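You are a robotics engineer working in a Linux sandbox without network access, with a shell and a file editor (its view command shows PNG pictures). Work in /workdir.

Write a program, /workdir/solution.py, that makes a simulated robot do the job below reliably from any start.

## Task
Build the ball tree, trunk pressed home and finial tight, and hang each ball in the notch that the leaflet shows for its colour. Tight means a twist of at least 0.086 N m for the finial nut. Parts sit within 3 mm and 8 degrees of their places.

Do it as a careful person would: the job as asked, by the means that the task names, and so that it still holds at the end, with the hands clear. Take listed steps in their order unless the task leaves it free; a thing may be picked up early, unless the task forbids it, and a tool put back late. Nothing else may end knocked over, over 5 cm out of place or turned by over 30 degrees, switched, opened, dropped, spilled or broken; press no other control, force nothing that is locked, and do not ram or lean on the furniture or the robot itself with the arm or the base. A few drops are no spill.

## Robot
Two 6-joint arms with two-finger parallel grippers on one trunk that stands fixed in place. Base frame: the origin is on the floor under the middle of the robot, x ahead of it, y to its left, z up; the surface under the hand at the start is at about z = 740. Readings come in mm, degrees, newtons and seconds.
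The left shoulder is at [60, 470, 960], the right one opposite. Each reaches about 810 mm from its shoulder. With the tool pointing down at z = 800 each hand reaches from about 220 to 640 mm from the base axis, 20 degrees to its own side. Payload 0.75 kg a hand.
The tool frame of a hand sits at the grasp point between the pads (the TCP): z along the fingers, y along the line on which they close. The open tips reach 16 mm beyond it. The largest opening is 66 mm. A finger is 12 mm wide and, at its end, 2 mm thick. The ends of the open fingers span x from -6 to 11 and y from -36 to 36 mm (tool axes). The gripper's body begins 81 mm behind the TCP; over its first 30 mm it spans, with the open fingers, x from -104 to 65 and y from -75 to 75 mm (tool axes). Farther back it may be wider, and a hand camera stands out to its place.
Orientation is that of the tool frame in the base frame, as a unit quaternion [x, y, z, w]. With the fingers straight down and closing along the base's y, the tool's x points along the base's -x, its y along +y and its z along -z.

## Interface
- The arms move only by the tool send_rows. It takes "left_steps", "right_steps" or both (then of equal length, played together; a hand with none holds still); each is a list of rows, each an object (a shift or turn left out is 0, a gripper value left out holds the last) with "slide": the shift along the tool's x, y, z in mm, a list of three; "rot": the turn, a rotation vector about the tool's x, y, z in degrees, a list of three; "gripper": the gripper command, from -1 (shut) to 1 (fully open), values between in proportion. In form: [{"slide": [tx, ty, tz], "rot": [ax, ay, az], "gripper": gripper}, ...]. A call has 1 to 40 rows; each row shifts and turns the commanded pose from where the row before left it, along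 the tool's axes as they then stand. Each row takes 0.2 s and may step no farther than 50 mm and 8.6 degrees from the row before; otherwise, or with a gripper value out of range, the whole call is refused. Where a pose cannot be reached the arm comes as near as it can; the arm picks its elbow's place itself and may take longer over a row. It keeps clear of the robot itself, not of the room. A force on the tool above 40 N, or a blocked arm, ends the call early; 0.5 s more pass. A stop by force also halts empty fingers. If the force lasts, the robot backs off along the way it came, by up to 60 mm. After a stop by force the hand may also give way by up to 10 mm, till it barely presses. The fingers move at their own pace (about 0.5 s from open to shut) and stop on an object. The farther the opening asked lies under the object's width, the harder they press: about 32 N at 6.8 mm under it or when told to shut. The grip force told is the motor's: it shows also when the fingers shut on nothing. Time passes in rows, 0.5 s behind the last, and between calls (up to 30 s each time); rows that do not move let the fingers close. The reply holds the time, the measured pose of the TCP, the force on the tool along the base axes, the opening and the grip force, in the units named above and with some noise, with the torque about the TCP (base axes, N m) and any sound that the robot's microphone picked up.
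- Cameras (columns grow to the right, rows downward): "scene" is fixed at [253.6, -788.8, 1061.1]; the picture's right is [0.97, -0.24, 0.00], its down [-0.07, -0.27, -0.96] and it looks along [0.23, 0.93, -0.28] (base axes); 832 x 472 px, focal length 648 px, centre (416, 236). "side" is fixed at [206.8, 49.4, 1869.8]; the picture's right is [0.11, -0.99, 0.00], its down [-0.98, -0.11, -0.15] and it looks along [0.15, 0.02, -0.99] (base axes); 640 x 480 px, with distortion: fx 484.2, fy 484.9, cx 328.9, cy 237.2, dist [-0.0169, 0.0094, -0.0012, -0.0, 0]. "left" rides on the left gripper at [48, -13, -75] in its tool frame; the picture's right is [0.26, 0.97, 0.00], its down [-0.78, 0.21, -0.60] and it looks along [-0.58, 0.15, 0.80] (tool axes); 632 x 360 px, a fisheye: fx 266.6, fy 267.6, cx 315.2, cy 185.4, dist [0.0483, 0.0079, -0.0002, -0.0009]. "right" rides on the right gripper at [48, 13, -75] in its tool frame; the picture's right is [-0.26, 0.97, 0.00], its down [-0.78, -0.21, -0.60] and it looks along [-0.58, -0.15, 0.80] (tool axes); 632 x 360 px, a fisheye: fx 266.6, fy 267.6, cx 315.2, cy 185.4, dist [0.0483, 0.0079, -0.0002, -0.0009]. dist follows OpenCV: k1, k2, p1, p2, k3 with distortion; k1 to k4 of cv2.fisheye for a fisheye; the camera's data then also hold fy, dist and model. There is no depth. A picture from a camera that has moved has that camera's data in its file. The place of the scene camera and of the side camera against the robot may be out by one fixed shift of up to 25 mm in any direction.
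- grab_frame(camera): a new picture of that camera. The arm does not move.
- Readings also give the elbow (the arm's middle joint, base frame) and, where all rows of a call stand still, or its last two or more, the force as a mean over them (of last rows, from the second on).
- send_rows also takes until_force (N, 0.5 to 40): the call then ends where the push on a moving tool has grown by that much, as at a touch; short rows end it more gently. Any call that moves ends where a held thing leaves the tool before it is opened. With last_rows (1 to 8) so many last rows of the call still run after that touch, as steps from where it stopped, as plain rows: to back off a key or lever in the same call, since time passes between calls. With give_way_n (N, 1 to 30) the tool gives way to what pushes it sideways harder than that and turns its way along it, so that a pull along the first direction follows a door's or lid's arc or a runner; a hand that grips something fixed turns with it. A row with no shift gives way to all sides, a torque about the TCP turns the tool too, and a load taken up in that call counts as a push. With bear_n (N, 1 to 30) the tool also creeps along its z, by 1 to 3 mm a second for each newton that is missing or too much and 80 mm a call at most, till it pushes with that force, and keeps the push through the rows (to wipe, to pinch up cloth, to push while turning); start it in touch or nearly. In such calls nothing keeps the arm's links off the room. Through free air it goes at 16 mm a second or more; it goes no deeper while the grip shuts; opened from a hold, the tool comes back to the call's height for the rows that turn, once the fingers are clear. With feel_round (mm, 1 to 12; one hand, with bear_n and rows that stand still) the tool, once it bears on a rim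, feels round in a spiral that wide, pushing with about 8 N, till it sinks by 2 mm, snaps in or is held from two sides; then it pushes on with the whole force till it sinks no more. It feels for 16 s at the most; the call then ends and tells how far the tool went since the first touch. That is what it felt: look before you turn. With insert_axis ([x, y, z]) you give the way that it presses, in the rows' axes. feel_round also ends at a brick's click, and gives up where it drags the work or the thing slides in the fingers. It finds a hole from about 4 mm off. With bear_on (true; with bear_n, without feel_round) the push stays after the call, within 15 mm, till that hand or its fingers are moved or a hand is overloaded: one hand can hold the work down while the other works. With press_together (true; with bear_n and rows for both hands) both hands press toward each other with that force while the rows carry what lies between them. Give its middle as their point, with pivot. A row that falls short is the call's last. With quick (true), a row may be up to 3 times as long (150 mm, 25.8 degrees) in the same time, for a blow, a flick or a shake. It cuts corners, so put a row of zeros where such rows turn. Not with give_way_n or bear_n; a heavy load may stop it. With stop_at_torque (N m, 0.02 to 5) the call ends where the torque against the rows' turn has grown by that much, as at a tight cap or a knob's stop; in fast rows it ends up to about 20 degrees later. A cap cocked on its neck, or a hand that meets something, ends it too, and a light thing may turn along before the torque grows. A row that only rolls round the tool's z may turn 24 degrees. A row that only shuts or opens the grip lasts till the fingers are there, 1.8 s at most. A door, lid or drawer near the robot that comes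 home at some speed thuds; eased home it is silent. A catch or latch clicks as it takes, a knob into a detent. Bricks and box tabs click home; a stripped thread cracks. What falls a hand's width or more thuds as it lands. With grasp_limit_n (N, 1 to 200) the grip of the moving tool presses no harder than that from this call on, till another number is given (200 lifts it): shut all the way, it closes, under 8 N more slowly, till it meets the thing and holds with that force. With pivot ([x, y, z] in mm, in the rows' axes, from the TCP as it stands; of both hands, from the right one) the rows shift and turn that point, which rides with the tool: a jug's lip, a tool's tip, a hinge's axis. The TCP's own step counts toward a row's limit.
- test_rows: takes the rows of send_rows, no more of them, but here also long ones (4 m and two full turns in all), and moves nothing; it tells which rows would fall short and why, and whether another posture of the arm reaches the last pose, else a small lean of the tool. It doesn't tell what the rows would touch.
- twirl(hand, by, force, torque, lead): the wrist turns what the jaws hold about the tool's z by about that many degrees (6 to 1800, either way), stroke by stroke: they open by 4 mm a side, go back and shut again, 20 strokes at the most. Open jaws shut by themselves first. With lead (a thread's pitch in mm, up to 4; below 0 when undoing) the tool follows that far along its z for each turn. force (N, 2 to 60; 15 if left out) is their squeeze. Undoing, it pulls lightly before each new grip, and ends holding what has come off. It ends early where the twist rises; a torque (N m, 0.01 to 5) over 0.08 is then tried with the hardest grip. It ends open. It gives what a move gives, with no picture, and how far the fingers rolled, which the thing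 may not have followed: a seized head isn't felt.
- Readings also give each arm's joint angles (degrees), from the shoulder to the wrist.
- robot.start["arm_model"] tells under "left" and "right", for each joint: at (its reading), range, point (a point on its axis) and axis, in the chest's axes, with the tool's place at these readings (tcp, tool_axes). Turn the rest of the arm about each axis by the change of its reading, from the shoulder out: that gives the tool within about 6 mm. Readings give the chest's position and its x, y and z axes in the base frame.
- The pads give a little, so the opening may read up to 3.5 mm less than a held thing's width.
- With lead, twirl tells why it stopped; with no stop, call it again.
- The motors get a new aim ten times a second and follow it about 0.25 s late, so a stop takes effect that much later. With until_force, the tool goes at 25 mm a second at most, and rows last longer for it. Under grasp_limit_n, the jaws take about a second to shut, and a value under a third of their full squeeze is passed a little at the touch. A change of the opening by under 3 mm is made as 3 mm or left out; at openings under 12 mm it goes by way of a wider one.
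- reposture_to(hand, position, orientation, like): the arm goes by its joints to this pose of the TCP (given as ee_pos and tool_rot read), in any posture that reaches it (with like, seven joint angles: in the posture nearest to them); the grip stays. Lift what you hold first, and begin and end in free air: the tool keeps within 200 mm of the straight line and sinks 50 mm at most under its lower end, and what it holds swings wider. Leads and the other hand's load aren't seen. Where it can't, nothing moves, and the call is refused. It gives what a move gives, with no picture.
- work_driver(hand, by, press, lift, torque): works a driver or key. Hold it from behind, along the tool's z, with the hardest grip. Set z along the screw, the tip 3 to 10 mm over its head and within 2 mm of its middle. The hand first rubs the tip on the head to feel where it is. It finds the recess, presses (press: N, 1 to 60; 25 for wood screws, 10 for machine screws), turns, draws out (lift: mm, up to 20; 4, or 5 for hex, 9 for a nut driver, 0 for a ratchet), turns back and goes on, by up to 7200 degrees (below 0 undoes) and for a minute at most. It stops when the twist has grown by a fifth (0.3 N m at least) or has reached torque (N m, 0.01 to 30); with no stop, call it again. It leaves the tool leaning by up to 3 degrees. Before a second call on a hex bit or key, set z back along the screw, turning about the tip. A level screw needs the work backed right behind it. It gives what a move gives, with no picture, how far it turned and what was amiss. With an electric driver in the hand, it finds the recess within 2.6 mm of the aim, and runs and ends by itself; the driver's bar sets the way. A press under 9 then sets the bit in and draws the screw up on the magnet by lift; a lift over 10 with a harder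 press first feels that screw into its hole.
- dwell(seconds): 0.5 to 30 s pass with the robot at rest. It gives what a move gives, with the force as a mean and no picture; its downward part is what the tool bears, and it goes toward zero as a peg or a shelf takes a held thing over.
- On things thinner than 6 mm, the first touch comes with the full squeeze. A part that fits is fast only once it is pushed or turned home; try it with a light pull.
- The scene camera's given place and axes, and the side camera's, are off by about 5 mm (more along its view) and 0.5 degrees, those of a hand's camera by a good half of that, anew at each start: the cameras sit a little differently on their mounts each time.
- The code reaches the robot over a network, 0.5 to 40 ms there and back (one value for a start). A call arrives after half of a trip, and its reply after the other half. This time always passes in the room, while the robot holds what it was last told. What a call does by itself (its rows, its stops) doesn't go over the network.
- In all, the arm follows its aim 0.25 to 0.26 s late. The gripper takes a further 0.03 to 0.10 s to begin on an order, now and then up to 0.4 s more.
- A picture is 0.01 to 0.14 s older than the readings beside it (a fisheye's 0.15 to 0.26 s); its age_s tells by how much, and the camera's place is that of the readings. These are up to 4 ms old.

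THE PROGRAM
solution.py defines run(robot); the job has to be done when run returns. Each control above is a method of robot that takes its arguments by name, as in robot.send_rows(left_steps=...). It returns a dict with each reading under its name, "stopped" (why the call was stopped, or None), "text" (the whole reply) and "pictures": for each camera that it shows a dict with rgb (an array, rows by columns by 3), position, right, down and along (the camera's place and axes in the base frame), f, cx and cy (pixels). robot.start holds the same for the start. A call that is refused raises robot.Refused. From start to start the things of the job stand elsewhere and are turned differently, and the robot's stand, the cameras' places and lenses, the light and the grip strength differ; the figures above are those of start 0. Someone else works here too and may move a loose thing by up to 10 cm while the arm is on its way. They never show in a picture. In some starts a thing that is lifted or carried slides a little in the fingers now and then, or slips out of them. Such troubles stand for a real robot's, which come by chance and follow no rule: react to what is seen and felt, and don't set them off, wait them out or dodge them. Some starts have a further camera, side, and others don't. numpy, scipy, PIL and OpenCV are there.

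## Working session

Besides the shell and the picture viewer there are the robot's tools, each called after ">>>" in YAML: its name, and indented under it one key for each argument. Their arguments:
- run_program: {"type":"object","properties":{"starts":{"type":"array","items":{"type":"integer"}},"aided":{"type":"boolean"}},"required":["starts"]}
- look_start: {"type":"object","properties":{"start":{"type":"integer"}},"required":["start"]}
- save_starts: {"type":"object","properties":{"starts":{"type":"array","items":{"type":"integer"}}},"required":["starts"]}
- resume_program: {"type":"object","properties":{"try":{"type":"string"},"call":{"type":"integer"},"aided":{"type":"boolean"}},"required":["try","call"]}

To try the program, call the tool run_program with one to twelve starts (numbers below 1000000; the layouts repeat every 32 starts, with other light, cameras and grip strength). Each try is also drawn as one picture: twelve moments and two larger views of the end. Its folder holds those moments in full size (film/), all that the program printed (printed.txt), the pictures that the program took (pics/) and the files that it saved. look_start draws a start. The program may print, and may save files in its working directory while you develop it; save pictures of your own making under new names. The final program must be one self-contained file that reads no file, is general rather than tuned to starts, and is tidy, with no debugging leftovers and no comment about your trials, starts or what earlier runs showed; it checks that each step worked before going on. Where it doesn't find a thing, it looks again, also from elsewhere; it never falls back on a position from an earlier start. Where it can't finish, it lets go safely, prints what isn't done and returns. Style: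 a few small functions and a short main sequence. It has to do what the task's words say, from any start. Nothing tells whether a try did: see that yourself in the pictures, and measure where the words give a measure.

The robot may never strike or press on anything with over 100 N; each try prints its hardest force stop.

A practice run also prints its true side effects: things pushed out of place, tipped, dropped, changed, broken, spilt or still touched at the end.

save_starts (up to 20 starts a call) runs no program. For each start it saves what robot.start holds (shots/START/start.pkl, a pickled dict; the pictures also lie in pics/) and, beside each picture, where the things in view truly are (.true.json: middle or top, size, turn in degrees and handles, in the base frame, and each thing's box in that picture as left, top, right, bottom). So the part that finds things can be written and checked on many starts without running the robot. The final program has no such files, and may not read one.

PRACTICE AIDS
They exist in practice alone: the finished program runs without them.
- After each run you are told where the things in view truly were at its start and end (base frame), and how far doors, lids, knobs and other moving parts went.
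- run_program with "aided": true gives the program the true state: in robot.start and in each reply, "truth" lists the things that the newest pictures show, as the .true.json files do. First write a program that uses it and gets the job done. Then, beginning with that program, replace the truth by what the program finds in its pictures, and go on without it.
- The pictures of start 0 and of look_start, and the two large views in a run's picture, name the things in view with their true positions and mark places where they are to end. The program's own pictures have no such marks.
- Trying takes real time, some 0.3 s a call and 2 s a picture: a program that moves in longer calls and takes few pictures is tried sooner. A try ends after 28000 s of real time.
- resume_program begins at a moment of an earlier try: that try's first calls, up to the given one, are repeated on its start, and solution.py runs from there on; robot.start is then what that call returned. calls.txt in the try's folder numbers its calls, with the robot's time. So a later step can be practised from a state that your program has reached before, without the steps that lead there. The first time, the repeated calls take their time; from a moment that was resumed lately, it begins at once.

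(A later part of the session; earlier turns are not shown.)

View /workdir/v/a.png

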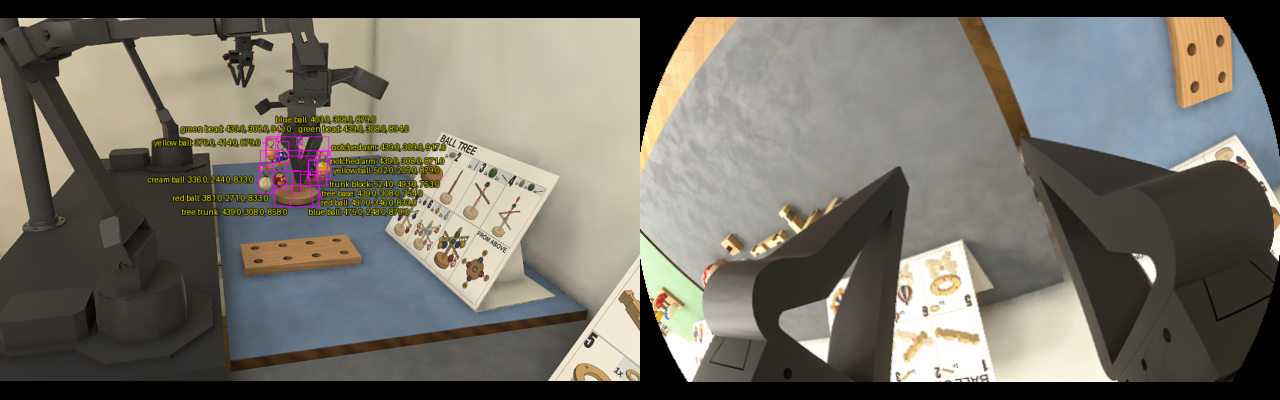

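```bash
cd /workdir; ls; wc -l src/*.py; cat dev/mk.sh; cat dev/tail.py; ls runs | tail -20; df -h /workdir | tail -1
```

```text
dev
old
pics
runs
shots
solution.py
src
start0
truth0.json
v
  164 src/10_geometry.py
   73 src/20_camera.py
  156 src/30_outlines.py
   64 src/32_fit.py
  152 src/35_things.py
  258 src/40_hand.py
   36 src/45_calibrate.py
  150 src/50_search.py
  111 src/55_scene.py
  299 src/60_plan.py
  182 src/70_look.py
  309 src/80_moves.py
  168 src/90_job.py
 2122 total
#!/bin/bash
# mk.sh [final | RUN START CALL [experiment file]]
cd /workdir; cat src/*.py > solution.py; [ "$1" = final ] || cat dev/tail.py >> solution.py
[ -n "$3" ] && echo "_RESUME = ($1, $2, $3)" >> solution.py
[ -n "$4" ] && cat $4 >> solution.py
python3 -c "import solution" && wc -l solution.py


# ================================================================ practice harness
import os, pickle, time, traceback
np.set_printoptions(suppress=True, precision=1, linewidth=200)
class Logged:
    def __init__(s, robot):
        s._r = robot; s.start = robot.start; s.Refused = robot.Refused; s._f = open('log.pk', 'wb'); s.n = 0; s._w('start', {}, robot.start)
        s.truth = robot.start.get('truth'); s.out = open('out.txt', 'w'); s.t = 0; s.scene = None; s.cpu = time.process_time()
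    def _w(s, name, k, r):
        r = dict(r); r['pictures'] = {c: dict(p, rgb=cv2.imencode('.png', p['rgb'])[1]) for c, p in r['pictures'].items()}
        pickle.dump((name, k, r), s._f); s._f.flush()
    def note(s, **k): pickle.dump(('note', k, {}), s._f); s._f.flush()
    def say(s, *a): _print('[%d %ds]' % (s.n, s.t), *a, file=s.out, flush=True)
    def __getattr__(s, name):
        def call(**k):
            if name == 'grab_frame' and s.scene: s.note(state=_state(s.scene))
            r = getattr(s._r, name)(**k); s.n += 1; s._w(name, k, r); s.truth = r.get('truth') or s.truth; s.t = r.get('time', s.t)
            if r.get('stopped'): s.say('STOP', r['stopped'], r['left_contact_force'], r['right_contact_force'])
            for key in r:
                if 'sound' in key or 'heard' in key: s.say('SOUND', r[key])
            return r
        return call
_print = print
_LIMIT = 8
_RESUME = _EXPERIMENT = None
def print(*a):
    _R.say('>>', *a); _print(*a); _R.troubles = _R.__dict__.get('troubles', 0) + 1
    if _R.troubles >= _LIMIT and a[0].startswith('Trouble'): raise _Enough()
class _Enough(Exception): pass
def _state(sc):
    ix = lambda h: None if h is None else h.side if isinstance(h, Hand) else sc.things.index(h)
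    seat = lambda t: t.seat and (ix(t.seat[0].holder), t.seat[0].sites[t.seat[1]], t.seat[0].entry, t.seat[0].lead)
    return dict(things=[(t.kind.name, ix(t.holder), t.local.copy(), t.rest.copy()) for t in sc.things], seats=[seat(t) for t in sc.things], stale=sc.stale,
                order=[[ix(p) for p in t.parts] for t in sc.things],
                hands=[dict(errors=h.errors.copy(), tones=h.table_tones, sent=h.sent, bias=h.bias, snapped=h.snapped, parked=h.parked, grips=[k for k, v in globals().items() if v is h.grips and v is not None and k.isupper()]) for h in sc.hands])
def _show(p): return '%s x%.0f z(%.0f>%.0f)' % (at(p), heading(axis(p, 0)), heading(axis(p, 2)), angle(axis(p, 2), Z))
def _true(t):
    word = {'arm': 'notched', 'trunk': 'tree trunk'}.get(t.kind.name, t.kind.name)
    c = placed(t.pose, Z * {'base': -14, 'trunk': 90, 'finial': 3.5, 'board': -10, 'block': -13}.get(t.kind.name, -27 if t.kind in BALL_KINDS else 0))
    L = [u for u in _R.truth or [] if word in u['name']]
    if not L: return ''
    u = min(L, key=lambda u: norm(u['centre'] - c)); return 'true%+.0f%+.0f%+.0f y%d t%d' % (*(u['centre'] - c), u['yaw'], u['tilt'])
def _name(v): return next(k for k, w in globals().items() if w is v and k.isupper())
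_fits = []
_fit_init = Fit.__init__
def _fi(self, *a, **k): _fit_init(self, *a, **k); _fits.append(self); del _fits[:-200]
Fit.__init__ = _fi
def _wrap(name, after=None, before=None):
    f = globals()[name]
    def g(*a, **k):
        pre = before(*a, **k) if before else None
        r = f(*a, **k)
        if after: after(r, pre, *a, **k)
        return r
    globals()[name] = g
def _delta(a, b): return '%s %.1fdeg' % (at(b) - at(a), norm(turn_vector(inverse(a) @ b)))
def _pre_load(view, hand): _fits.clear(); return hand.load.local
_wrap('refit_load', lambda r, pre, view, hand: _R.say('   load', '%.2f max%.2f/%d' % (_fits[0].score, max(f.score for f in _fits), len(_fits)), _delta(pre, hand.load.local), 'w%.1f' % hand.width, _true(hand.load)), _pre_load)
def _pre_sight(views, t, **k): _fits.clear(); return t.pose
_wrap('sight', lambda r, pre, views, t, swing=False: _R.say('   sight', t.kind.name, ' '.join('%.2f/%.1f' % (f.match, f.seen) for f in _fits[:1] + _fits[1 + swing * 7 * sum(p.kind is ARM for p in t.root.parts):]), _delta(pre, t.pose), '' if r else 'FAILED'), _pre_sight)
_wrap('fit_on_entry', lambda r, pre, views, t: _R.say('   entry %.2f' % r.score, placed(inverse(t.seat[0].site(t.seat[1])), at(r.pose))))
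_wrap('locate', lambda r, pre, kind, views, *a: _R.scene and _R.say('   locate', kind.name, '%.2f' % r.score, _show(r.pose)))
_wrap('examine', lambda r, pre, sc, t: _R.say('  examined', t.kind.name, _true(t)))
def _lean(p): return angle(axis(p, 2), -Z)
def _plan(sc, t, p):
    end = p.places.site(p.site) @ p.turn
    return '%s %s %s cost%.0f lean%.0f>%.0f to %s %s' % (t.kind.name, p.hand.side, _name(p.grips), p.cost, _lean(t.pose @ p.grip), _lean(end @ p.grip), p.places.holder.kind.name if p.places.holder else 'table', _show(end))
_wrap('pick', lambda r, pre, sc, t, p: _R.say('  picked', _true(t)), lambda sc, t, p: _R.say(' PICK', _plan(sc, t, p)))
_wrap('put', None, lambda sc, t, p: _R.say(' PUT', _plan(sc, t, p)))
_creep = Hand.creep
def _sk(self, start, goal, pace, point=0 * Z):
    n = _R.n; r = _creep(self, start, goal, pace, point); _R.say('   creep', placed(self.pose, point) - goal, 'n%d' % (_R.n - n), self.force, 'STUCK' if r > .7 else ''); return r
Hand.creep = _sk
_wrap('goes_in', lambda r, pre, p, t: r or _R.say('   CAUGHT', _true(t), _true(_R.scene.trunk)))
def _aim(r, pre, sc, t, p): _R.say('   aimed %.2f/%d' % (_fits[-1].score, _fits[-1].good.sum()), lead_points(p)[1] - pre[0], 'yaw%.1f' % turn_vector(_fits[-1].pose @ inverse(pre[1]))[2], _yaws(sc))
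def _yaws(sc):
    o = []
    for a in [sc.trunk] + [a for a in sc.base.parts if a.kind is ARM]:
        T = [t for t in _R.truth or [] if ('notched' if a.kind is ARM else 'trunk') in t['name'] and (a.kind is TRUNK or abs(t['centre'][2] - at(a.pose)[2]) < 10)]
        o.append('%+.0f' % ((heading(axis(a.pose, 0)) - T[0]['yaw'] + 45) % 90 - 45) if T else '-')
    return 'dy ' + ' '.join(o)
_wrap('aim', _aim, lambda sc, t, p: (lead_points(p)[1], p.places.holder.pose))
_wrap('believed', lambda r, pre, v, t, f: t.kind in BALL_KINDS and _R.say('   share %.2f' % colour_share(v, t.kind, placed(f.pose, t.kind.middle))))
_wrap('find_again', lambda r, pre, v, t, a: _R.say('   found' if r else '   NOT FOUND', t.kind.name, _delta(pre, t.pose), _true(t)), lambda v, t, a: t.pose)
_wrap('move_aside', lambda r, pre, sc, o: r and _R.say('MOVED ASIDE'))
_wrap('look_again', None, lambda sc: _R.say('LOOK AGAIN'))
_wrap('screw_stroke', lambda r, pre, h, tw: _R.say('   twists', len(tw), ' '.join('%d' % (100 * x) for x in tw[pre:]), h.force), lambda h, tw: len(tw))
for _n in ('bring', 'make_ready', 'make_room', 'press_home', 'move_tree', 'tighten', 'put_back', 'stand_down'):
    _wrap(_n, None, lambda sc, *a, _n=_n: _R.say(_n.upper(), a[0].kind.name if a and isinstance(a[0], Thing) else '', 'cpu%d' % (time.process_time() - _R.cpu)))
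_places = []
_places_init = Places.__init__
def _pi(self, *a, **k):
    _places_init(self, *a, **k)
    if self.keeps: _places.append(self)
Places.__init__ = _pi
_KINDS = {k.name: k for k in [BASE, BOARD, BLOCK, TRUNK] + PARTS}
def _restore(sc, st, goals=()):
    T = sc.things; H = {h.side: h for h in sc.hands}; sc.stale = st.get('stale', False); sc.troubled = False
    if not T: T += [Thing(_KINDS[k], loc) for k, _, loc, _ in st['things']]
    for x in T + sc.hands: x.parts = []
    for i, (t, (_, ho, loc, rest)) in enumerate(zip(T, st['things'])):
        t.holder = None if ho is None else H[ho] if isinstance(ho, str) else T[ho]; t.local, t.rest, t.seat = loc, rest, None
        if t.holder: t.holder.parts.append(t)
        s = st.get('seats', [None] * len(T))[i]
        if s:
            same = [g for g in list(goals) + _places[::-1] if g.holder is T[s[0]] and np.allclose(g.sites[0], s[1])]
            t.seat = (same[0] if same else Places(T[s[0]], s[1], np.eye(4), s[2], [], lead=s[3])), 0
    for h, d in zip(sc.hands, st['hands']):
        h.errors, h.table_tones, h.grips = d['errors'], d['tones'], globals().get(d['grips'][0]) if d['grips'] else None
        h.sent, h.bias, h.snapped, h.parked = d.get('sent', d.get('command')), d.get('bias', np.eye(4)), d.get('snapped', False), d['parked']
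    sc.base, sc.board, sc.block, sc.trunk = [[t for t in T if t.kind is k][0] for k in (BASE, BOARD, BLOCK, TRUNK)]
def _notes():
    out = []; n = 0
    with open('/workdir/runs/%03d_start%d/log.pk' % _RESUME[:2], 'rb') as f:
        while True:
            try: name, k, r = pickle.load(f)
            except Exception: return out
            if name == 'note': n = k.get('offset', n); out.append(dict(k, n=n))
            elif name != 'start': n += 1
_top = dict(k=0, depth=0, notes=[], until=-1)
def _toplevel(name):
    f = globals()[name]
    def g(sc, *a, **kw):
        if _top['depth']: return f(sc, *a, **kw)
        _top['k'] += 1; k = _top['k']; goals = [x for x in a if isinstance(x, Places)]
        if k < _top['until']:
            st = next(n for n in _top['notes'] if n.get('end') == k); _restore(sc, st['state'], goals); _R.note(end=k, state=st['state']); return st.get('result')
        if k == _top['until']: _restore(sc, _top['check'], goals)
        _top['depth'] += 1
        try: r = f(sc, *a, **kw)
        finally: _top['depth'] -= 1
        _R.note(end=k, state=_state(sc), result=r if isinstance(r, bool) else None); return r
    globals()[name] = g
_persist = persist
def persist(sc, step, *a, **k):
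    def logged(): _R.note(check=_top['k'], state=_state(sc)); return step()
    return _persist(sc, logged, *a, **k)
for _n in ('bring', 'make_ready', 'move_tree', 'persist'): _toplevel(_n)
_scene_init = Scene.__init__
def _si(self, hands):
    if _RESUME:
        N = _top['notes'] = _notes(); first = next(n for n in N if 'top' in n); self.hands, self.things, self.top, self.walls = hands, [], first['top'], first['walls']
        _restore(self, first['state']); _R.n = _RESUME[2]; _R.note(offset=_R.n)
        last = [n for n in N if 'state' in n and n['n'] <= _R.n and ('check' in n or _EXPERIMENT)][-1]
        if _EXPERIMENT: _R.scene = self; _R.note(top=self.top, walls=self.walls); _restore(self, last['state']); _EXPERIMENT(self); raise _Enough()
        assert last['n'] == _R.n, last['n']
        _top['until'], _top['check'] = last['check'], last['state']
    else: _scene_init(self, hands)
    _R.scene = self; _R.note(top=self.top, walls=self.walls, state=_state(self))
    _R.say('SCENE', *[h.errors for h in hands])
Scene.__init__ = _si
_run = run
def run(robot):
    global _R
    _R = Logged(robot)
    try: _run(_R)
    except _Enough: pass
    except Exception: _R.say('CRASH', traceback.format_exc()[-900:]); raise
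    finally: _R.say('END cpu%d' % (time.process_time() - _R.cpu))
037_start19
037_start24
037_start25
037_start26
038_start38
038_start39
038_start40
038_start43
038_start50
038_start52
038_start53
038_start54
039_start33
039_start34
039_start54
039_start59
039_start60
039_start61
039_start62
039_start63
/dev/vda        252G  6.5G   75G   8% /
```

```bash
cd /workdir; cat src/90_job.py
```

```text
# ---------------------------------------------------------------- the job

def take_in_place(scene, thing, grips):
    """Closes the left hand on a part of the tree, which stays where it is."""
    hand = scene.hands[0]
    examine(scene, scene.base)
    costs = grip_costs(hand, thing.pose, grips, scene.room(aim=thing))
    if not np.isfinite(costs).any():
        raise Trouble("the hand cannot get at the %s" % thing.kind.name)
    take(scene, thing, hand, grips, grips.poses[costs.argmin()])
    return hand


def press_home(scene):
    """Presses the trunk plumb into its socket until it is heard to snap in, and a little more."""
    hand = take_in_place(scene, scene.base, PRESS_GRIPS)
    start, bias, home = at(hand.pose), hand.bias, 0
    for _ in range(40):
        if home < 3 and hand.force[2] < 33:
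            hand.nudge(start * FLAT + (at(hand.pose) - 5) * Z)
            home += any(each.snapped for each in scene.hands)
    hand.ease(bias)
    hand.release(PRESS_GRIPS.opening)
    back_off(hand)
    if not home:
        raise Trouble("the trunk does not snap home")
    return True


def is_tight(twists):
    """Whether the last twists exceed the friction by more than is asked for, with a margin for their noise."""
    return len(twists) > 12 and any(np.mean(twists[-count:]) > np.median(twists) + rise
                                    for count, rise in ((2, .135), (3, .12), (4, .105)))


def screw_stroke(hand, twists):
    """Turns the gripped nut on as far as the wrist goes, and notes the twists. Tells whether it is tight."""
    while hand.q[5] < JOINT_HIGH[5] - 25:
        hand.send([shift(-Z * 16 / 360) @ hand.command @ about(Z, 16)], learn=False)
        twists.append(-hand.twist)
        if is_tight(twists):
            return True
    return False


def tighten(scene, nut, twists):
    """Screws the finial down stroke by stroke, with a slight push, until it is tight."""
    hand = take_in_place(scene, nut, NUT_TOP_GRIPS)
    for _ in range(14):
        hand.grip(NUT_TOP_GRIPS.opening)
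        hand.send([hand.command @ about(Z, (-150 - hand.q[5]) * k / 2) for k in (1, 2)], learn=False)
        hand.trim(placed(nut.pose, Z * 8))
        hand.grip(0)
        if abs(hand.width - NUT_TOP_GRIPS.width + 1) > 4.5:
            raise Trouble("the fingers missed the finial")
        hand.send([shift(-Z * 3) @ hand.command], learn=False)
        tight = screw_stroke(hand, twists)
        nut.local = put_at(nut.local, Z * max(NUT_LOOSE - len(twists) * 16 / 360, NUT_TIGHT))
        if tight:
            hand.grip(NUT_TOP_GRIPS.opening)
            back_off(hand)
            return True
    raise Trouble("the finial does not get tight")


def fetch_far_balls(scene):
    """Brings in the balls that only the left hand can reach, and only with its arm low where the tree will stand."""
    left, right = scene.hands
    for ball in scene.loose(*BALL_KINDS):
        if left.range(ball.middle) > 640 and right.range(ball.middle) > 700:
            with contextlib.suppress(Trouble):
                persist(scene, lambda: empty_hands(scene) and (move_aside(scene, [ball]) or True), 2)


def build_tree(scene):
    """Builds the tree as the leaflet shows. Returns its lower and its upper arm."""
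    base, quarters = scene.base, np.arange(0, 360, 90)
    persist(scene, lambda: examine(scene, base) or True)
    bring(scene, scene.trunk, socket(base))
    persist(scene, lambda: press_home(scene))
    move_tree(scene)
    lower = scene.loose(ARM)[0]
    bring(scene, lower, on_trunk(base, LOWER_ARM, HUB_HIGH / 2, about(Z, quarters[::2]), HUB_GRIPS))
    bring(scene, scene.loose(BEAD)[0], on_trunk(base, LOWER_BEAD, BEAD_HIGH / 2, about(Z, quarters), BEAD_GRIPS))
    upper = scene.loose(ARM)[0]
    bring(scene, upper, on_trunk(base, UPPER_ARM, HUB_HIGH / 2, about(Z, quarters[1::2]), HUB_GRIPS))
    move_tree(scene)
    nut = scene.loose(NUT)[0]
    make_ready(scene, nut, on_stud(base))
    bring(scene, scene.loose(BEAD)[0], on_trunk(base, UPPER_BEAD, BEAD_HIGH / 2, about(Z, quarters), BEAD_GRIPS))
    bring(scene, nut, on_stud(base))
    persist(scene, partial(tighten, scene, nut, []))
    move_tree(scene)
    return lower, upper


def open_notches(scene, halves):
    """The innermost empty notch on each half of an arm, with the kind of ball that belongs there."""
    taken = [thing.seat[0] for thing in scene.things if thing.seat]
    empty = [[(kind, place) for kind, place in half if place not in taken] for half in halves]
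    return [half[0] for half in empty if half]


def look_over(scene):
    """Looks over the finished tree, and examines any ball that does not show."""
    views = close_views(scene, placed(scene.base.pose, Z * LOWER_BEAD))
    for ball in scene.base.family:
        if ball.kind in BALL_KINDS and colour_share(views, ball.kind, ball.middle) < .25:
            examine(scene, ball)
    return True


def hang_balls(scene, lower, upper):
    """Hangs the balls as the leaflet shows. One that gives too much trouble is tried again after the others."""
    halves = [[(BALLS[inner], notch(arm, side, INNER)), (BALLS[outer], notch(arm, side, OUTER))]
              for arm, inner, outer in ((lower, "red", "cream"), (upper, "blue", "yellow")) for side in (0, 180)]
    failures = collections.Counter()
    while free := open_notches(scene, halves):
        ball = min(scene.loose(*dict(free)), key=lambda ball: (failures[ball], BALL_KINDS.index(ball.kind)))
        if failures[ball] > 1:
            raise Trouble("the %s could not be hung" % ball.kind.name)
        try:
            bring(scene, ball, *[place for kind, place in free if kind is ball.kind])
        except Trouble:
            failures[ball] += 1
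            persist(scene, lambda: empty_hands(scene))
            move_tree(scene)
        if not open_notches(scene, halves):
            persist(scene, lambda: look_over(scene))


def stand_down(scene):
    """Lets go of all things and takes the hands out of the way."""
    scene.stale = False
    with contextlib.suppress(Trouble):
        persist(scene, lambda: empty_hands(scene), 2)
    for hand in scene.hands:
        with contextlib.suppress(Trouble):
            if hand.load:
                let_go(hand, hand.load.pose)
            hand.park(scene.room())


def survey(robot):
    """Finds all things on the table, if need be from other sides."""
    hands = [Hand(robot, side) for side in SHOULDER]
    for _ in range(3):
        try:
            return Scene(hands)
        except Trouble as trouble:
            print("Trouble: %s." % trouble)


def run(robot):
    scene = survey(robot)
    if not scene:
        return print("Nothing is done: not all parts were found.")
    try:
        fetch_far_balls(scene)
        hang_balls(scene, *build_tree(scene))
        print("The tree is built and all balls hang.")
    except Trouble as trouble:
        rest = [part.kind.name for part in scene.things if part.kind not in SUPPORTS and part.root is not scene.base]
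        print("Not done: %s. Not on the tree: %s." % (trouble, ", ".join(rest) or "nothing"))
    finally:
        stand_down(scene)
```

```bash
cd /workdir; cat src/35_things.py src/80_moves.py
```

```text
# ---------------------------------------------------------------- the things

def brick(low, high, step=6):
    ticks = [np.linspace(a, b, int((b - a) / step) + 2) for a, b in zip(low, high)]
    return np.stack(np.meshgrid(*ticks), -1).reshape(-1, 3)


def turned(profile, step=5):
    """Points on a turned shape whose profile lists (radius, height)."""
    rz = np.concatenate([np.linspace(a, b, int(norm(np.subtract(b, a)) / step) + 2)
                         for a, b in zip(profile, profile[1:])])
    return np.unique(np.concatenate([spokes(int(r * 6.3 / step) + 1) * r + Z * z for r, z in rz]), axis=0)


def globe(radius):
    return turned(spokes(24)[:13, 1::-1] * radius)


class Kind:
    """What things of one sort have in common.

    The body holds points on the surface. Loose on the table, the middle is at the given level, and the thing is in
    one of its postures, turned by one of its yaws. A fit that reaches the mark is believed.
    """

    def __init__(self, name, shape, body, level, postures=np.eye(4), yaws=(0,), middle=0 * Z, colour="wood", mark=.55):
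        self.name, self.shape, self.body, self.level, self.middle = name, shape, body, level, middle
        self.postures, self.yaws, self.colour, self.mark = product(postures), yaws, colour, mark

    def posed(self, place, turns):
        return shift(place) @ turns @ shift(-self.middle)


THIRDS = about(Z, [0, 30, 60])
BEAD_POSTURES = np.r_[THIRDS, product(about(Z, range(0, 180, 20)), about(Y, 90), about(Z, range(0, 90, 18)))]
RING_POINTS = np.roll(spokes(24), 1, axis=1) * (RING + RING_BORE) / 2
BALL_BODY = np.r_[globe(BALL) - Z * RING_UP, RING_POINTS + 2 * X, RING_POINTS - 2 * X, np.outer([22, 66, 69], -Z)]
BALL_TILTS = about(Y, [10, 20, 32, 45, 58, 70, 82, 90, 98, 104, 110])
BALL_POSTURES = np.r_[about(Z, range(0, 180, 10)),
                      product(about(Z, range(0, 360, 8)), BALL_TILTS, about(Z, range(0, 180, 15)))]
TRUNK_BODY = np.r_[brick([-7, -7, -TENON], [7, 7, 0]), turned([(12, 0), (12, COLLAR), (6, COLLAR)]),
                   brick([-5, -5, COLLAR], [5, 5, SHANK_TOP]), turned([(3, SHANK_TOP), (3, STUD_TOP)])]

BASE = Kind("base", base_outline, turned([(0, 0), (70, 0), (70, -BASE_HIGH)]), BASE_HIGH, THIRDS)
BOARD = Kind("board", board_outline, brick([-135, -66, -BOARD_HIGH], [135, 66, 0], 8), BOARD_HIGH,
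             yaws=range(0, 180, 3))
BLOCK = Kind("block", block_outline, brick([-45, -45, -BLOCK_HIGH], [45, 45, 0], 8), BLOCK_HIGH, yaws=range(0, 90, 4))
TRUNK = Kind("trunk", trunk_outline, TRUNK_BODY, 12, about(Y, 90), range(0, 360, 3), 50 * Z, mark=.45)
ARM = Kind("arm", arm_outline, np.r_[brick([-140, -3, -7], [140, 3, 5], 7), brick([-13, -13, -7], [13, 13, 7])], 7,
           yaws=range(0, 180, 2), mark=.45)
BEAD = Kind("bead", bead_outline, globe(20.3).clip([-21, -21, -16], [21, 21, 16]), 16, BEAD_POSTURES, colour="green")
NUT = Kind("finial", nut_outline, turned([(0, 0)] + NUT_PROFILE) - 14 * Z, 14,
           np.r_[[np.eye(4)], product(about(Z, range(0, 360, 30)), about(Y, 98))])
BALLS = {colour: Kind(colour + " ball", ball_outline, BALL_BODY, 28, BALL_POSTURES, middle=-Z * RING_UP, colour=colour,
                      mark=.42) for colour in ("red", "blue", "cream", "yellow")}
BALL_KINDS, SUPPORTS = list(BALLS.values()), [BASE, BOARD, BLOCK]


class Thing:
    """A thing with its pose. It moves with its holder, which is another thing or a hand.

    Its rest is where it last lay, and its berth is how far the tree has to keep from it there. Its stops are the
    places from which it has been taken.
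    """

    def __init__(self, kind, pose):
        self.kind, self.holder, self.local, self.parts = kind, None, pose, []
        self.seat, self.rest, self.berth, self.stops = None, pose, 0, []

    @property
    def pose(self):
        return self.local if self.holder is None else self.holder.pose @ self.local

    @pose.setter
    def pose(self, pose):
        self.local = pose if self.holder is None else inverse(self.holder.pose) @ pose

    def give_to(self, holder):
        pose = self.pose
        if self.holder:
            self.holder.parts.remove(self)
        if holder:
            holder.parts.append(self)
        self.holder, self.pose = holder, pose

    @property
    def family(self):
        return [self] + [member for part in self.parts for member in part.family]

    @property
    def root(self):
        return self.holder.root if isinstance(self.holder, Thing) else self

    @property
    def mark(self):
        return self.kind.mark - .15 * bool(self.root.parts)

    def outline(self, eye):
        """The outline of the thing with its parts, but without the balls, which swing."""
        parts = [moved(part.outline(placed(inverse(part.local), eye)), part.local)
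                 for part in self.parts if part.kind not in BALL_KINDS]
        rows = np.concatenate([self.own_outline(eye)] + parts)
        for part in self.parts:
            if part.kind is BEAD:
                rows = rows[~behind_sphere(rows[:, :3], at(part.local), 19, eye)]
        return rows

    def own_outline(self, eye):
        """The outline without any hole that the trunk fills."""
        rows = self.kind.shape(eye)
        return rows[rows[:, 9] != HOLE] if self.root.parts else rows

    def level(self):
        """Sets a support flat on the table."""
        self.pose = shift(at(self.pose) * FLAT + Z * (TABLE + self.kind.level)) @ about(Z, heading(axis(self.pose, 0)))

    @property
    def points(self):
        return placed(self.pose, self.kind.body)

    @property
    def bulk(self):
        """A few hundred points on the thing and on all that it holds, in its own frame."""
        points = placed(inverse(self.pose), np.concatenate([member.points for member in self.family]))
        return points[::len(points) // 300 + 1]

    @property
    def middle(self):
        return placed(self.pose, self.kind.middle)

    @property
    def tilt(self):
        return angle(axis(self.pose, 2), Z)


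class Room:
    """Tells how far points are from the floor, the robot's trunk and two sets of obstacles."""

    PLATFORM = np.array([185, 900])
    DOUBT = 5

    def __init__(self, rough=(), exact=(), floor=TABLE):
        self.floor = floor
        self.sets = [(cKDTree(np.concatenate(points)), doubt)
                     for points, doubt in ((rough, self.DOUBT), (exact, 0)) if len(points)]

    def distance(self, points, limit=70):
        found = [points[..., 2] - self.floor, norm((points[..., ::2] - self.PLATFORM).clip(0)) - self.DOUBT]
        found += [tree.query(points, distance_upper_bound=limit)[0] - doubt for tree, doubt in self.sets]
        return np.min(found, 0)


# ---------------------------------------------------------------- taking and putting

def take(scene, thing, hand, grips, grip):
    """Closes a hand on a thing. The fingers come in with the opening that leaves them most room."""
    way, room = grip @ shift(np.outer([APPROACH, 20, 0], -Z)), scene.room(aim=thing)
    openings = np.linspace(grips.opening, OPEN, 4)
    opening = max(openings, key=lambda wide: hand.clearance(thing.pose @ way, wide, room).min())
    scene.go(hand, thing.pose @ way[0], opening, thing)
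    if not sight([look(hand)], thing):
        raise Trouble("the %s is not where it was" % thing.kind.name)
    start, _, end = thing.pose @ way
    hand.line(start)
    if hand.creep(at(start), at(end), 9) > 5:
        raise Trouble("the fingers do not get round the %s" % thing.kind.name)
    hand.trim(at(end))
    hand.grip(0, grips.force)
    if abs(hand.width - grips.width + 1) > 4.5:
        raise Trouble("the fingers missed the %s" % thing.kind.name)
    hand.grips = grips


def hold(hand, thing):
    """Notes that a thing is between the fingers, which have drawn it to their middle."""
    thing.rest, thing.berth, hand.origin, hand.marks = thing.pose, 0, hand.pose, []
    thing.stops.append(at(thing.rest))
    thing.give_to(hand)
    thing.local = shift(-Y * placed(thing.local, hand.grips.point)) @ thing.local


def take_out(hand):
    """Takes the load up, or out of its seat."""
    path = shift(way_out(hand.load)) @ hand.pose
    hand.line(*path, step=10)
    hand.trim(at(path[-1]))
    hand.load.seat = None


def pick(scene, thing, plan):
    take(scene, thing, plan.hand, plan.grips, plan.grip)
    hold(plan.hand, thing)
    take_out(plan.hand)
    look(plan.hand)


def lead_points(plan):
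    """The points through which the lead point of a thing comes in."""
    return placed(plan.places.site(plan.site) @ shift(plan.places.entry) @ plan.turn, plan.places.lead)


def entry_pose(plan, thing):
    """The pose of the tool when the held thing is at the start of the entry."""
    return plan.places.site(plan.site) @ shift(plan.places.entry[0]) @ plan.turn @ inverse(thing.local)


PEEKS = np.array([[0, aside, -back] for aside in (12, 25, 38) for back in (0, 25)])


def peeks(scene, hand, pose, marks):
    """Views from a pose and from both sides of it, there where the marks show best past the fingers and the load."""
    hand.line(pose)
    views = [look(hand)]
    for side in (-1, 1):
        ways = pose @ shift(np.multiply.outer([.3, .6, 1], PEEKS * [1, side, 1]))
        hidden = sample(views[0].hidden, views[0].project(placed(views[0].tool @ inverse(ways[-1]), marks)), 1) > 0
        free = ((hand.slack(ways) > 1) & (hand.gaps(ways, hand.width, scene.room()) > 10)).all(0)
        if free.any():
            hand.line(pose, ways[-1, free][np.argmax((PEEKS @ [0, .005, .006] - hidden.mean(1))[free])])
            views.append(look(hand))
    return views


def aim(scene, thing, plan):
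    """Sets the pose of a place's holder right by what is seen close to the mouth."""
    holder, mouth, pose = plan.places.holder, lead_points(plan)[1], entry_pose(plan, thing)

    def near_mouth(eye):
        rows = holder.outline(eye)
        return rows[norm(placed(holder.pose, rows[:, :3]) - mouth) < 45]

    marks = near_mouth(placed(inverse(holder.pose) @ pose, at(plan.hand.lens)))[:, :3]
    views = peeks(scene, plan.hand, pose, placed(holder.pose, marks))
    if not sight(views, holder):
        scene.stale = True
        raise Trouble("the %s is not where it was" % holder.kind.name)
    spread = [1.5, 1.5, .7, .1, .1, .3 if holder.kind is ARM else 4]
    fit = Fit(views, near_mouth, holder.pose, spread, WIDE[3:], shift(mouth))
    if fit.score > .37:
        holder.root.pose = fit.pose @ inverse(holder.pose) @ holder.root.pose


def goes_in(plan, thing):
    """Takes the held thing along the entry. Tells whether it got through; if not, it has been taken back out."""
    hand, points, lead = plan.hand, lead_points(plan), placed(thing.local, plan.places.lead)
    hand.line(entry_pose(plan, thing))
    hand.trim(points[0], lead)
    bias, thing.seat = hand.bias, (plan.places, plan.site) if plan.places.keeps else None
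    for k, pace in zip(range(1, len(points)), plan.places.paces):
        if hand.creep(points[k - 1], points[k], pace, lead) > plan.places.leeway:
            for k in range(k, 0, -1):
                hand.creep(points[k], points[k - 1], 9, lead)
            thing.seat = None
            return False
    hand.ease(bias)
    return True


ASIDES = np.r_[about(Z, [0, 0, 4, -4]), shift(spokes(4)), about(Z, [7, -7]), shift(2 * spokes(8)[1::2])]


def put(scene, thing, plan):
    """Lets go of the held thing at its place, unless it has shifted so far in the fingers that the plan is void.

    If it is caught on the way in, it is tried a little aside.
    """
    hand = plan.hand
    scene.go(hand, entry_pose(plan, thing))
    for aside in ASIDES:
        if plan.places.holder:
            aim(scene, thing, plan)
        else:
            look(hand)
        slip, attempt = thing.local @ plan.grip, plan._replace(turn=aside @ plan.turn)
        if norm(at(slip)) > 8 or norm(turn_vector(slip)) > 10:
            return
        if goes_in(attempt, thing):
            return let_go(hand, plan.places.site(plan.site) @ attempt.turn)
    raise Trouble("the %s does not go in" % thing.kind.name)


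def let_go(hand, pose):
    """Leaves the load at this pose, on its seat if it has one."""
    load = hand.load
    hand.release(hand.grips.opening)
    load.pose = load.rest = pose
    load.give_to(load.seat and load.seat[0].holder)
    back_off(hand)


def back_off(hand):
    poses = hand.pose @ shift(np.outer([APPROACH, 30, 15, 0], -Z))
    hand.line(poses[np.argmax(hand.slack(poses) > -2)], step=10)


def put_back(scene, hand):
    """Lets go of the load where it was taken up."""
    above = shift(Z * LIFT) @ hand.origin
    scene.go(hand, above)
    hand.creep(at(above), at(hand.origin), 4)
    let_go(hand, hand.load.rest)


def empty_hands(scene):
    for hand in scene.hands:
        if hand.load:
            put_back(scene, hand)
    return True


def recover(scene):
    """Notes what has been dropped, and frees the hands from what they are at."""
    scene.troubled = False
    for hand in scene.hands:
        load = hand.load
        if load and hand.width < hand.grips.width - 7:
            scene.stale = not load.seat
            place = at(load.seat[0].site(load.seat[1])) if load.seat else at(load.pose) * FLAT + at(load.rest) * Z
            let_go(hand, put_at(load.pose, place))
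        elif load and load.seat:
            take_out(hand)
        elif not load and not hand.parked:
            hand.release(max(hand.width, 44))
            if hand.clearance(hand.pose, hand.width, scene.room()) < 15:
                back_off(hand)


def persist(scene, step, tries=6):
    """Repeats a step until it tells that it is done, so long as it does not meet trouble too often."""
    for hand in scene.hands:
        hand.shunned = []
    for _ in range(4 * tries):
        try:
            if scene.troubled:
                recover(scene)
            if scene.stale:
                look_again(scene)
            if step():
                return
        except Trouble as trouble:
            print("Trouble: %s." % trouble)
            scene.troubled, tries = True, tries - 1
            for hand in scene.hands:
                hand.shunned.append(hand.goal)
            if not tries:
                raise
    raise Trouble("no way to go on was found")


def seated(thing):
    return bool(thing.seat) and norm(at(thing.pose) - at(thing.seat[0].site(thing.seat[1]))) < 5


def askew(ball):
    """By how many degrees a ball hangs tilted or turned in its notch."""
    return max(ball.tilt, abs((heading(axis(ball.local, 0)) + 90) % 180 - 90))


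def move_once(scene, thing, plan):
    """Makes the next move of a plan: takes the thing up, or puts it down."""
    (put if thing.holder is plan.hand else pick)(scene, thing, plan)


def neighbours(scene, thing, gap):
    """The loose parts that come closer to a thing than the gap, as seen from above; the nearest first."""
    tree = cKDTree(thing.points * FLAT)
    gaps = {other: tree.query(other.points * FLAT)[0].min() for other in scene.loose(*PARTS) if other is not thing}
    return sorted((other for other in gaps if gaps[other] < gap), key=gaps.get)


def on_its_tail(thing):
    return thing.kind in BALL_KINDS and thing.tilt < 30 and thing.middle[2] < TABLE + TAIL + 5


def easily_toppled(scene, thing):
    """The balls that stand so close to a thing that taking it up would knock them over."""
    return [] if thing.holder or on_its_tail(thing) else filter(on_its_tail, neighbours(scene, thing, 4))


def move_aside(scene, others):
    """Moves the first of these things that can be moved. Tells whether there was one."""
    for other in others:
        if next_move(scene, other, []):
            examine(scene, other)
            while plan := next_move(scene, other, []):
                move_once(scene, other, plan)
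                if other.holder not in scene.hands:
                    return True
            raise Trouble("the %s is in the way" % other.kind.name)
    return False


def move_tree(scene):
    """Moves the tree if there is a much better place for it."""
    base = scene.base

    def step():
        if not base.holder:
            examine(scene, base)
        places = stations(scene)
        if not base.holder:
            now = station_costs(scene, base.middle[None], heading(axis(base.pose, 0))[None])
            if now < places.costs.min() + 25:
                return True
        plan = plan_move(scene, base, places)
        if not plan:
            raise Trouble("there is no place for the tree")
        move_once(scene, base, plan)
        return not base.holder and (examine(scene, base) or True)

    persist(scene, step)


def make_room(scene, thing):
    """Moves what keeps the hands from a thing: its neighbours if that will do, or else the tree."""
    near, cleared = neighbours(scene, thing, 150), copy.copy(scene)
    cleared.things = [other for other in scene.things if other not in near]
    if next_move(cleared, thing, []) and move_aside(scene, near):
        return
    distance = norm((thing.middle - scene.base.middle) * FLAT)
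    if not thing.holder and distance < 330 and len(scene.base.parts) in CARRYING_GRIPS:
        thing.berth = distance + 70
        move_tree(scene)
    raise Trouble("the hands cannot get at the %s" % thing.kind.name)


def work_on(scene, thing, goals, done):
    """Moves a thing toward one of the goals, by way of stopovers if need be, until a close look shows it done."""
    def step():
        if thing.holder not in scene.hands:
            empty_hands(scene)
            examine(scene, thing)
            if done():
                return True
            if move_aside(scene, easily_toppled(scene, thing)):
                return False
        if plan := next_move(scene, thing, goals):
            move_once(scene, thing, plan)
        elif thing.holder in scene.hands:
            put_back(scene, thing.holder)
        else:
            make_room(scene, thing)

    persist(scene, step)


def make_ready(scene, thing, goal):
    """Sees to it that a thing lies so that one move takes it to its goal."""
    work_on(scene, thing, [goal], lambda: plan_move(scene, thing, goal))


def bring(scene, thing, *goals):
    """Takes a thing to one of the goals. A ball that hangs askew is hung anew, but not endlessly."""
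    limits = iter([6.5, 7, 8] if thing.kind in BALL_KINDS else [])
    work_on(scene, thing, goals,
            lambda: seated(thing) and thing.seat[0] in goals and askew(thing) < next(limits, np.inf))
    if thing.kind not in BALL_KINDS:
        yaw = heading(axis(thing.local, 0)) if thing.kind is ARM else 90 * round(heading(axis(thing.local, 0)) / 90)
        thing.local = thing.seat[0].sites[0] @ about(Z, yaw)
```

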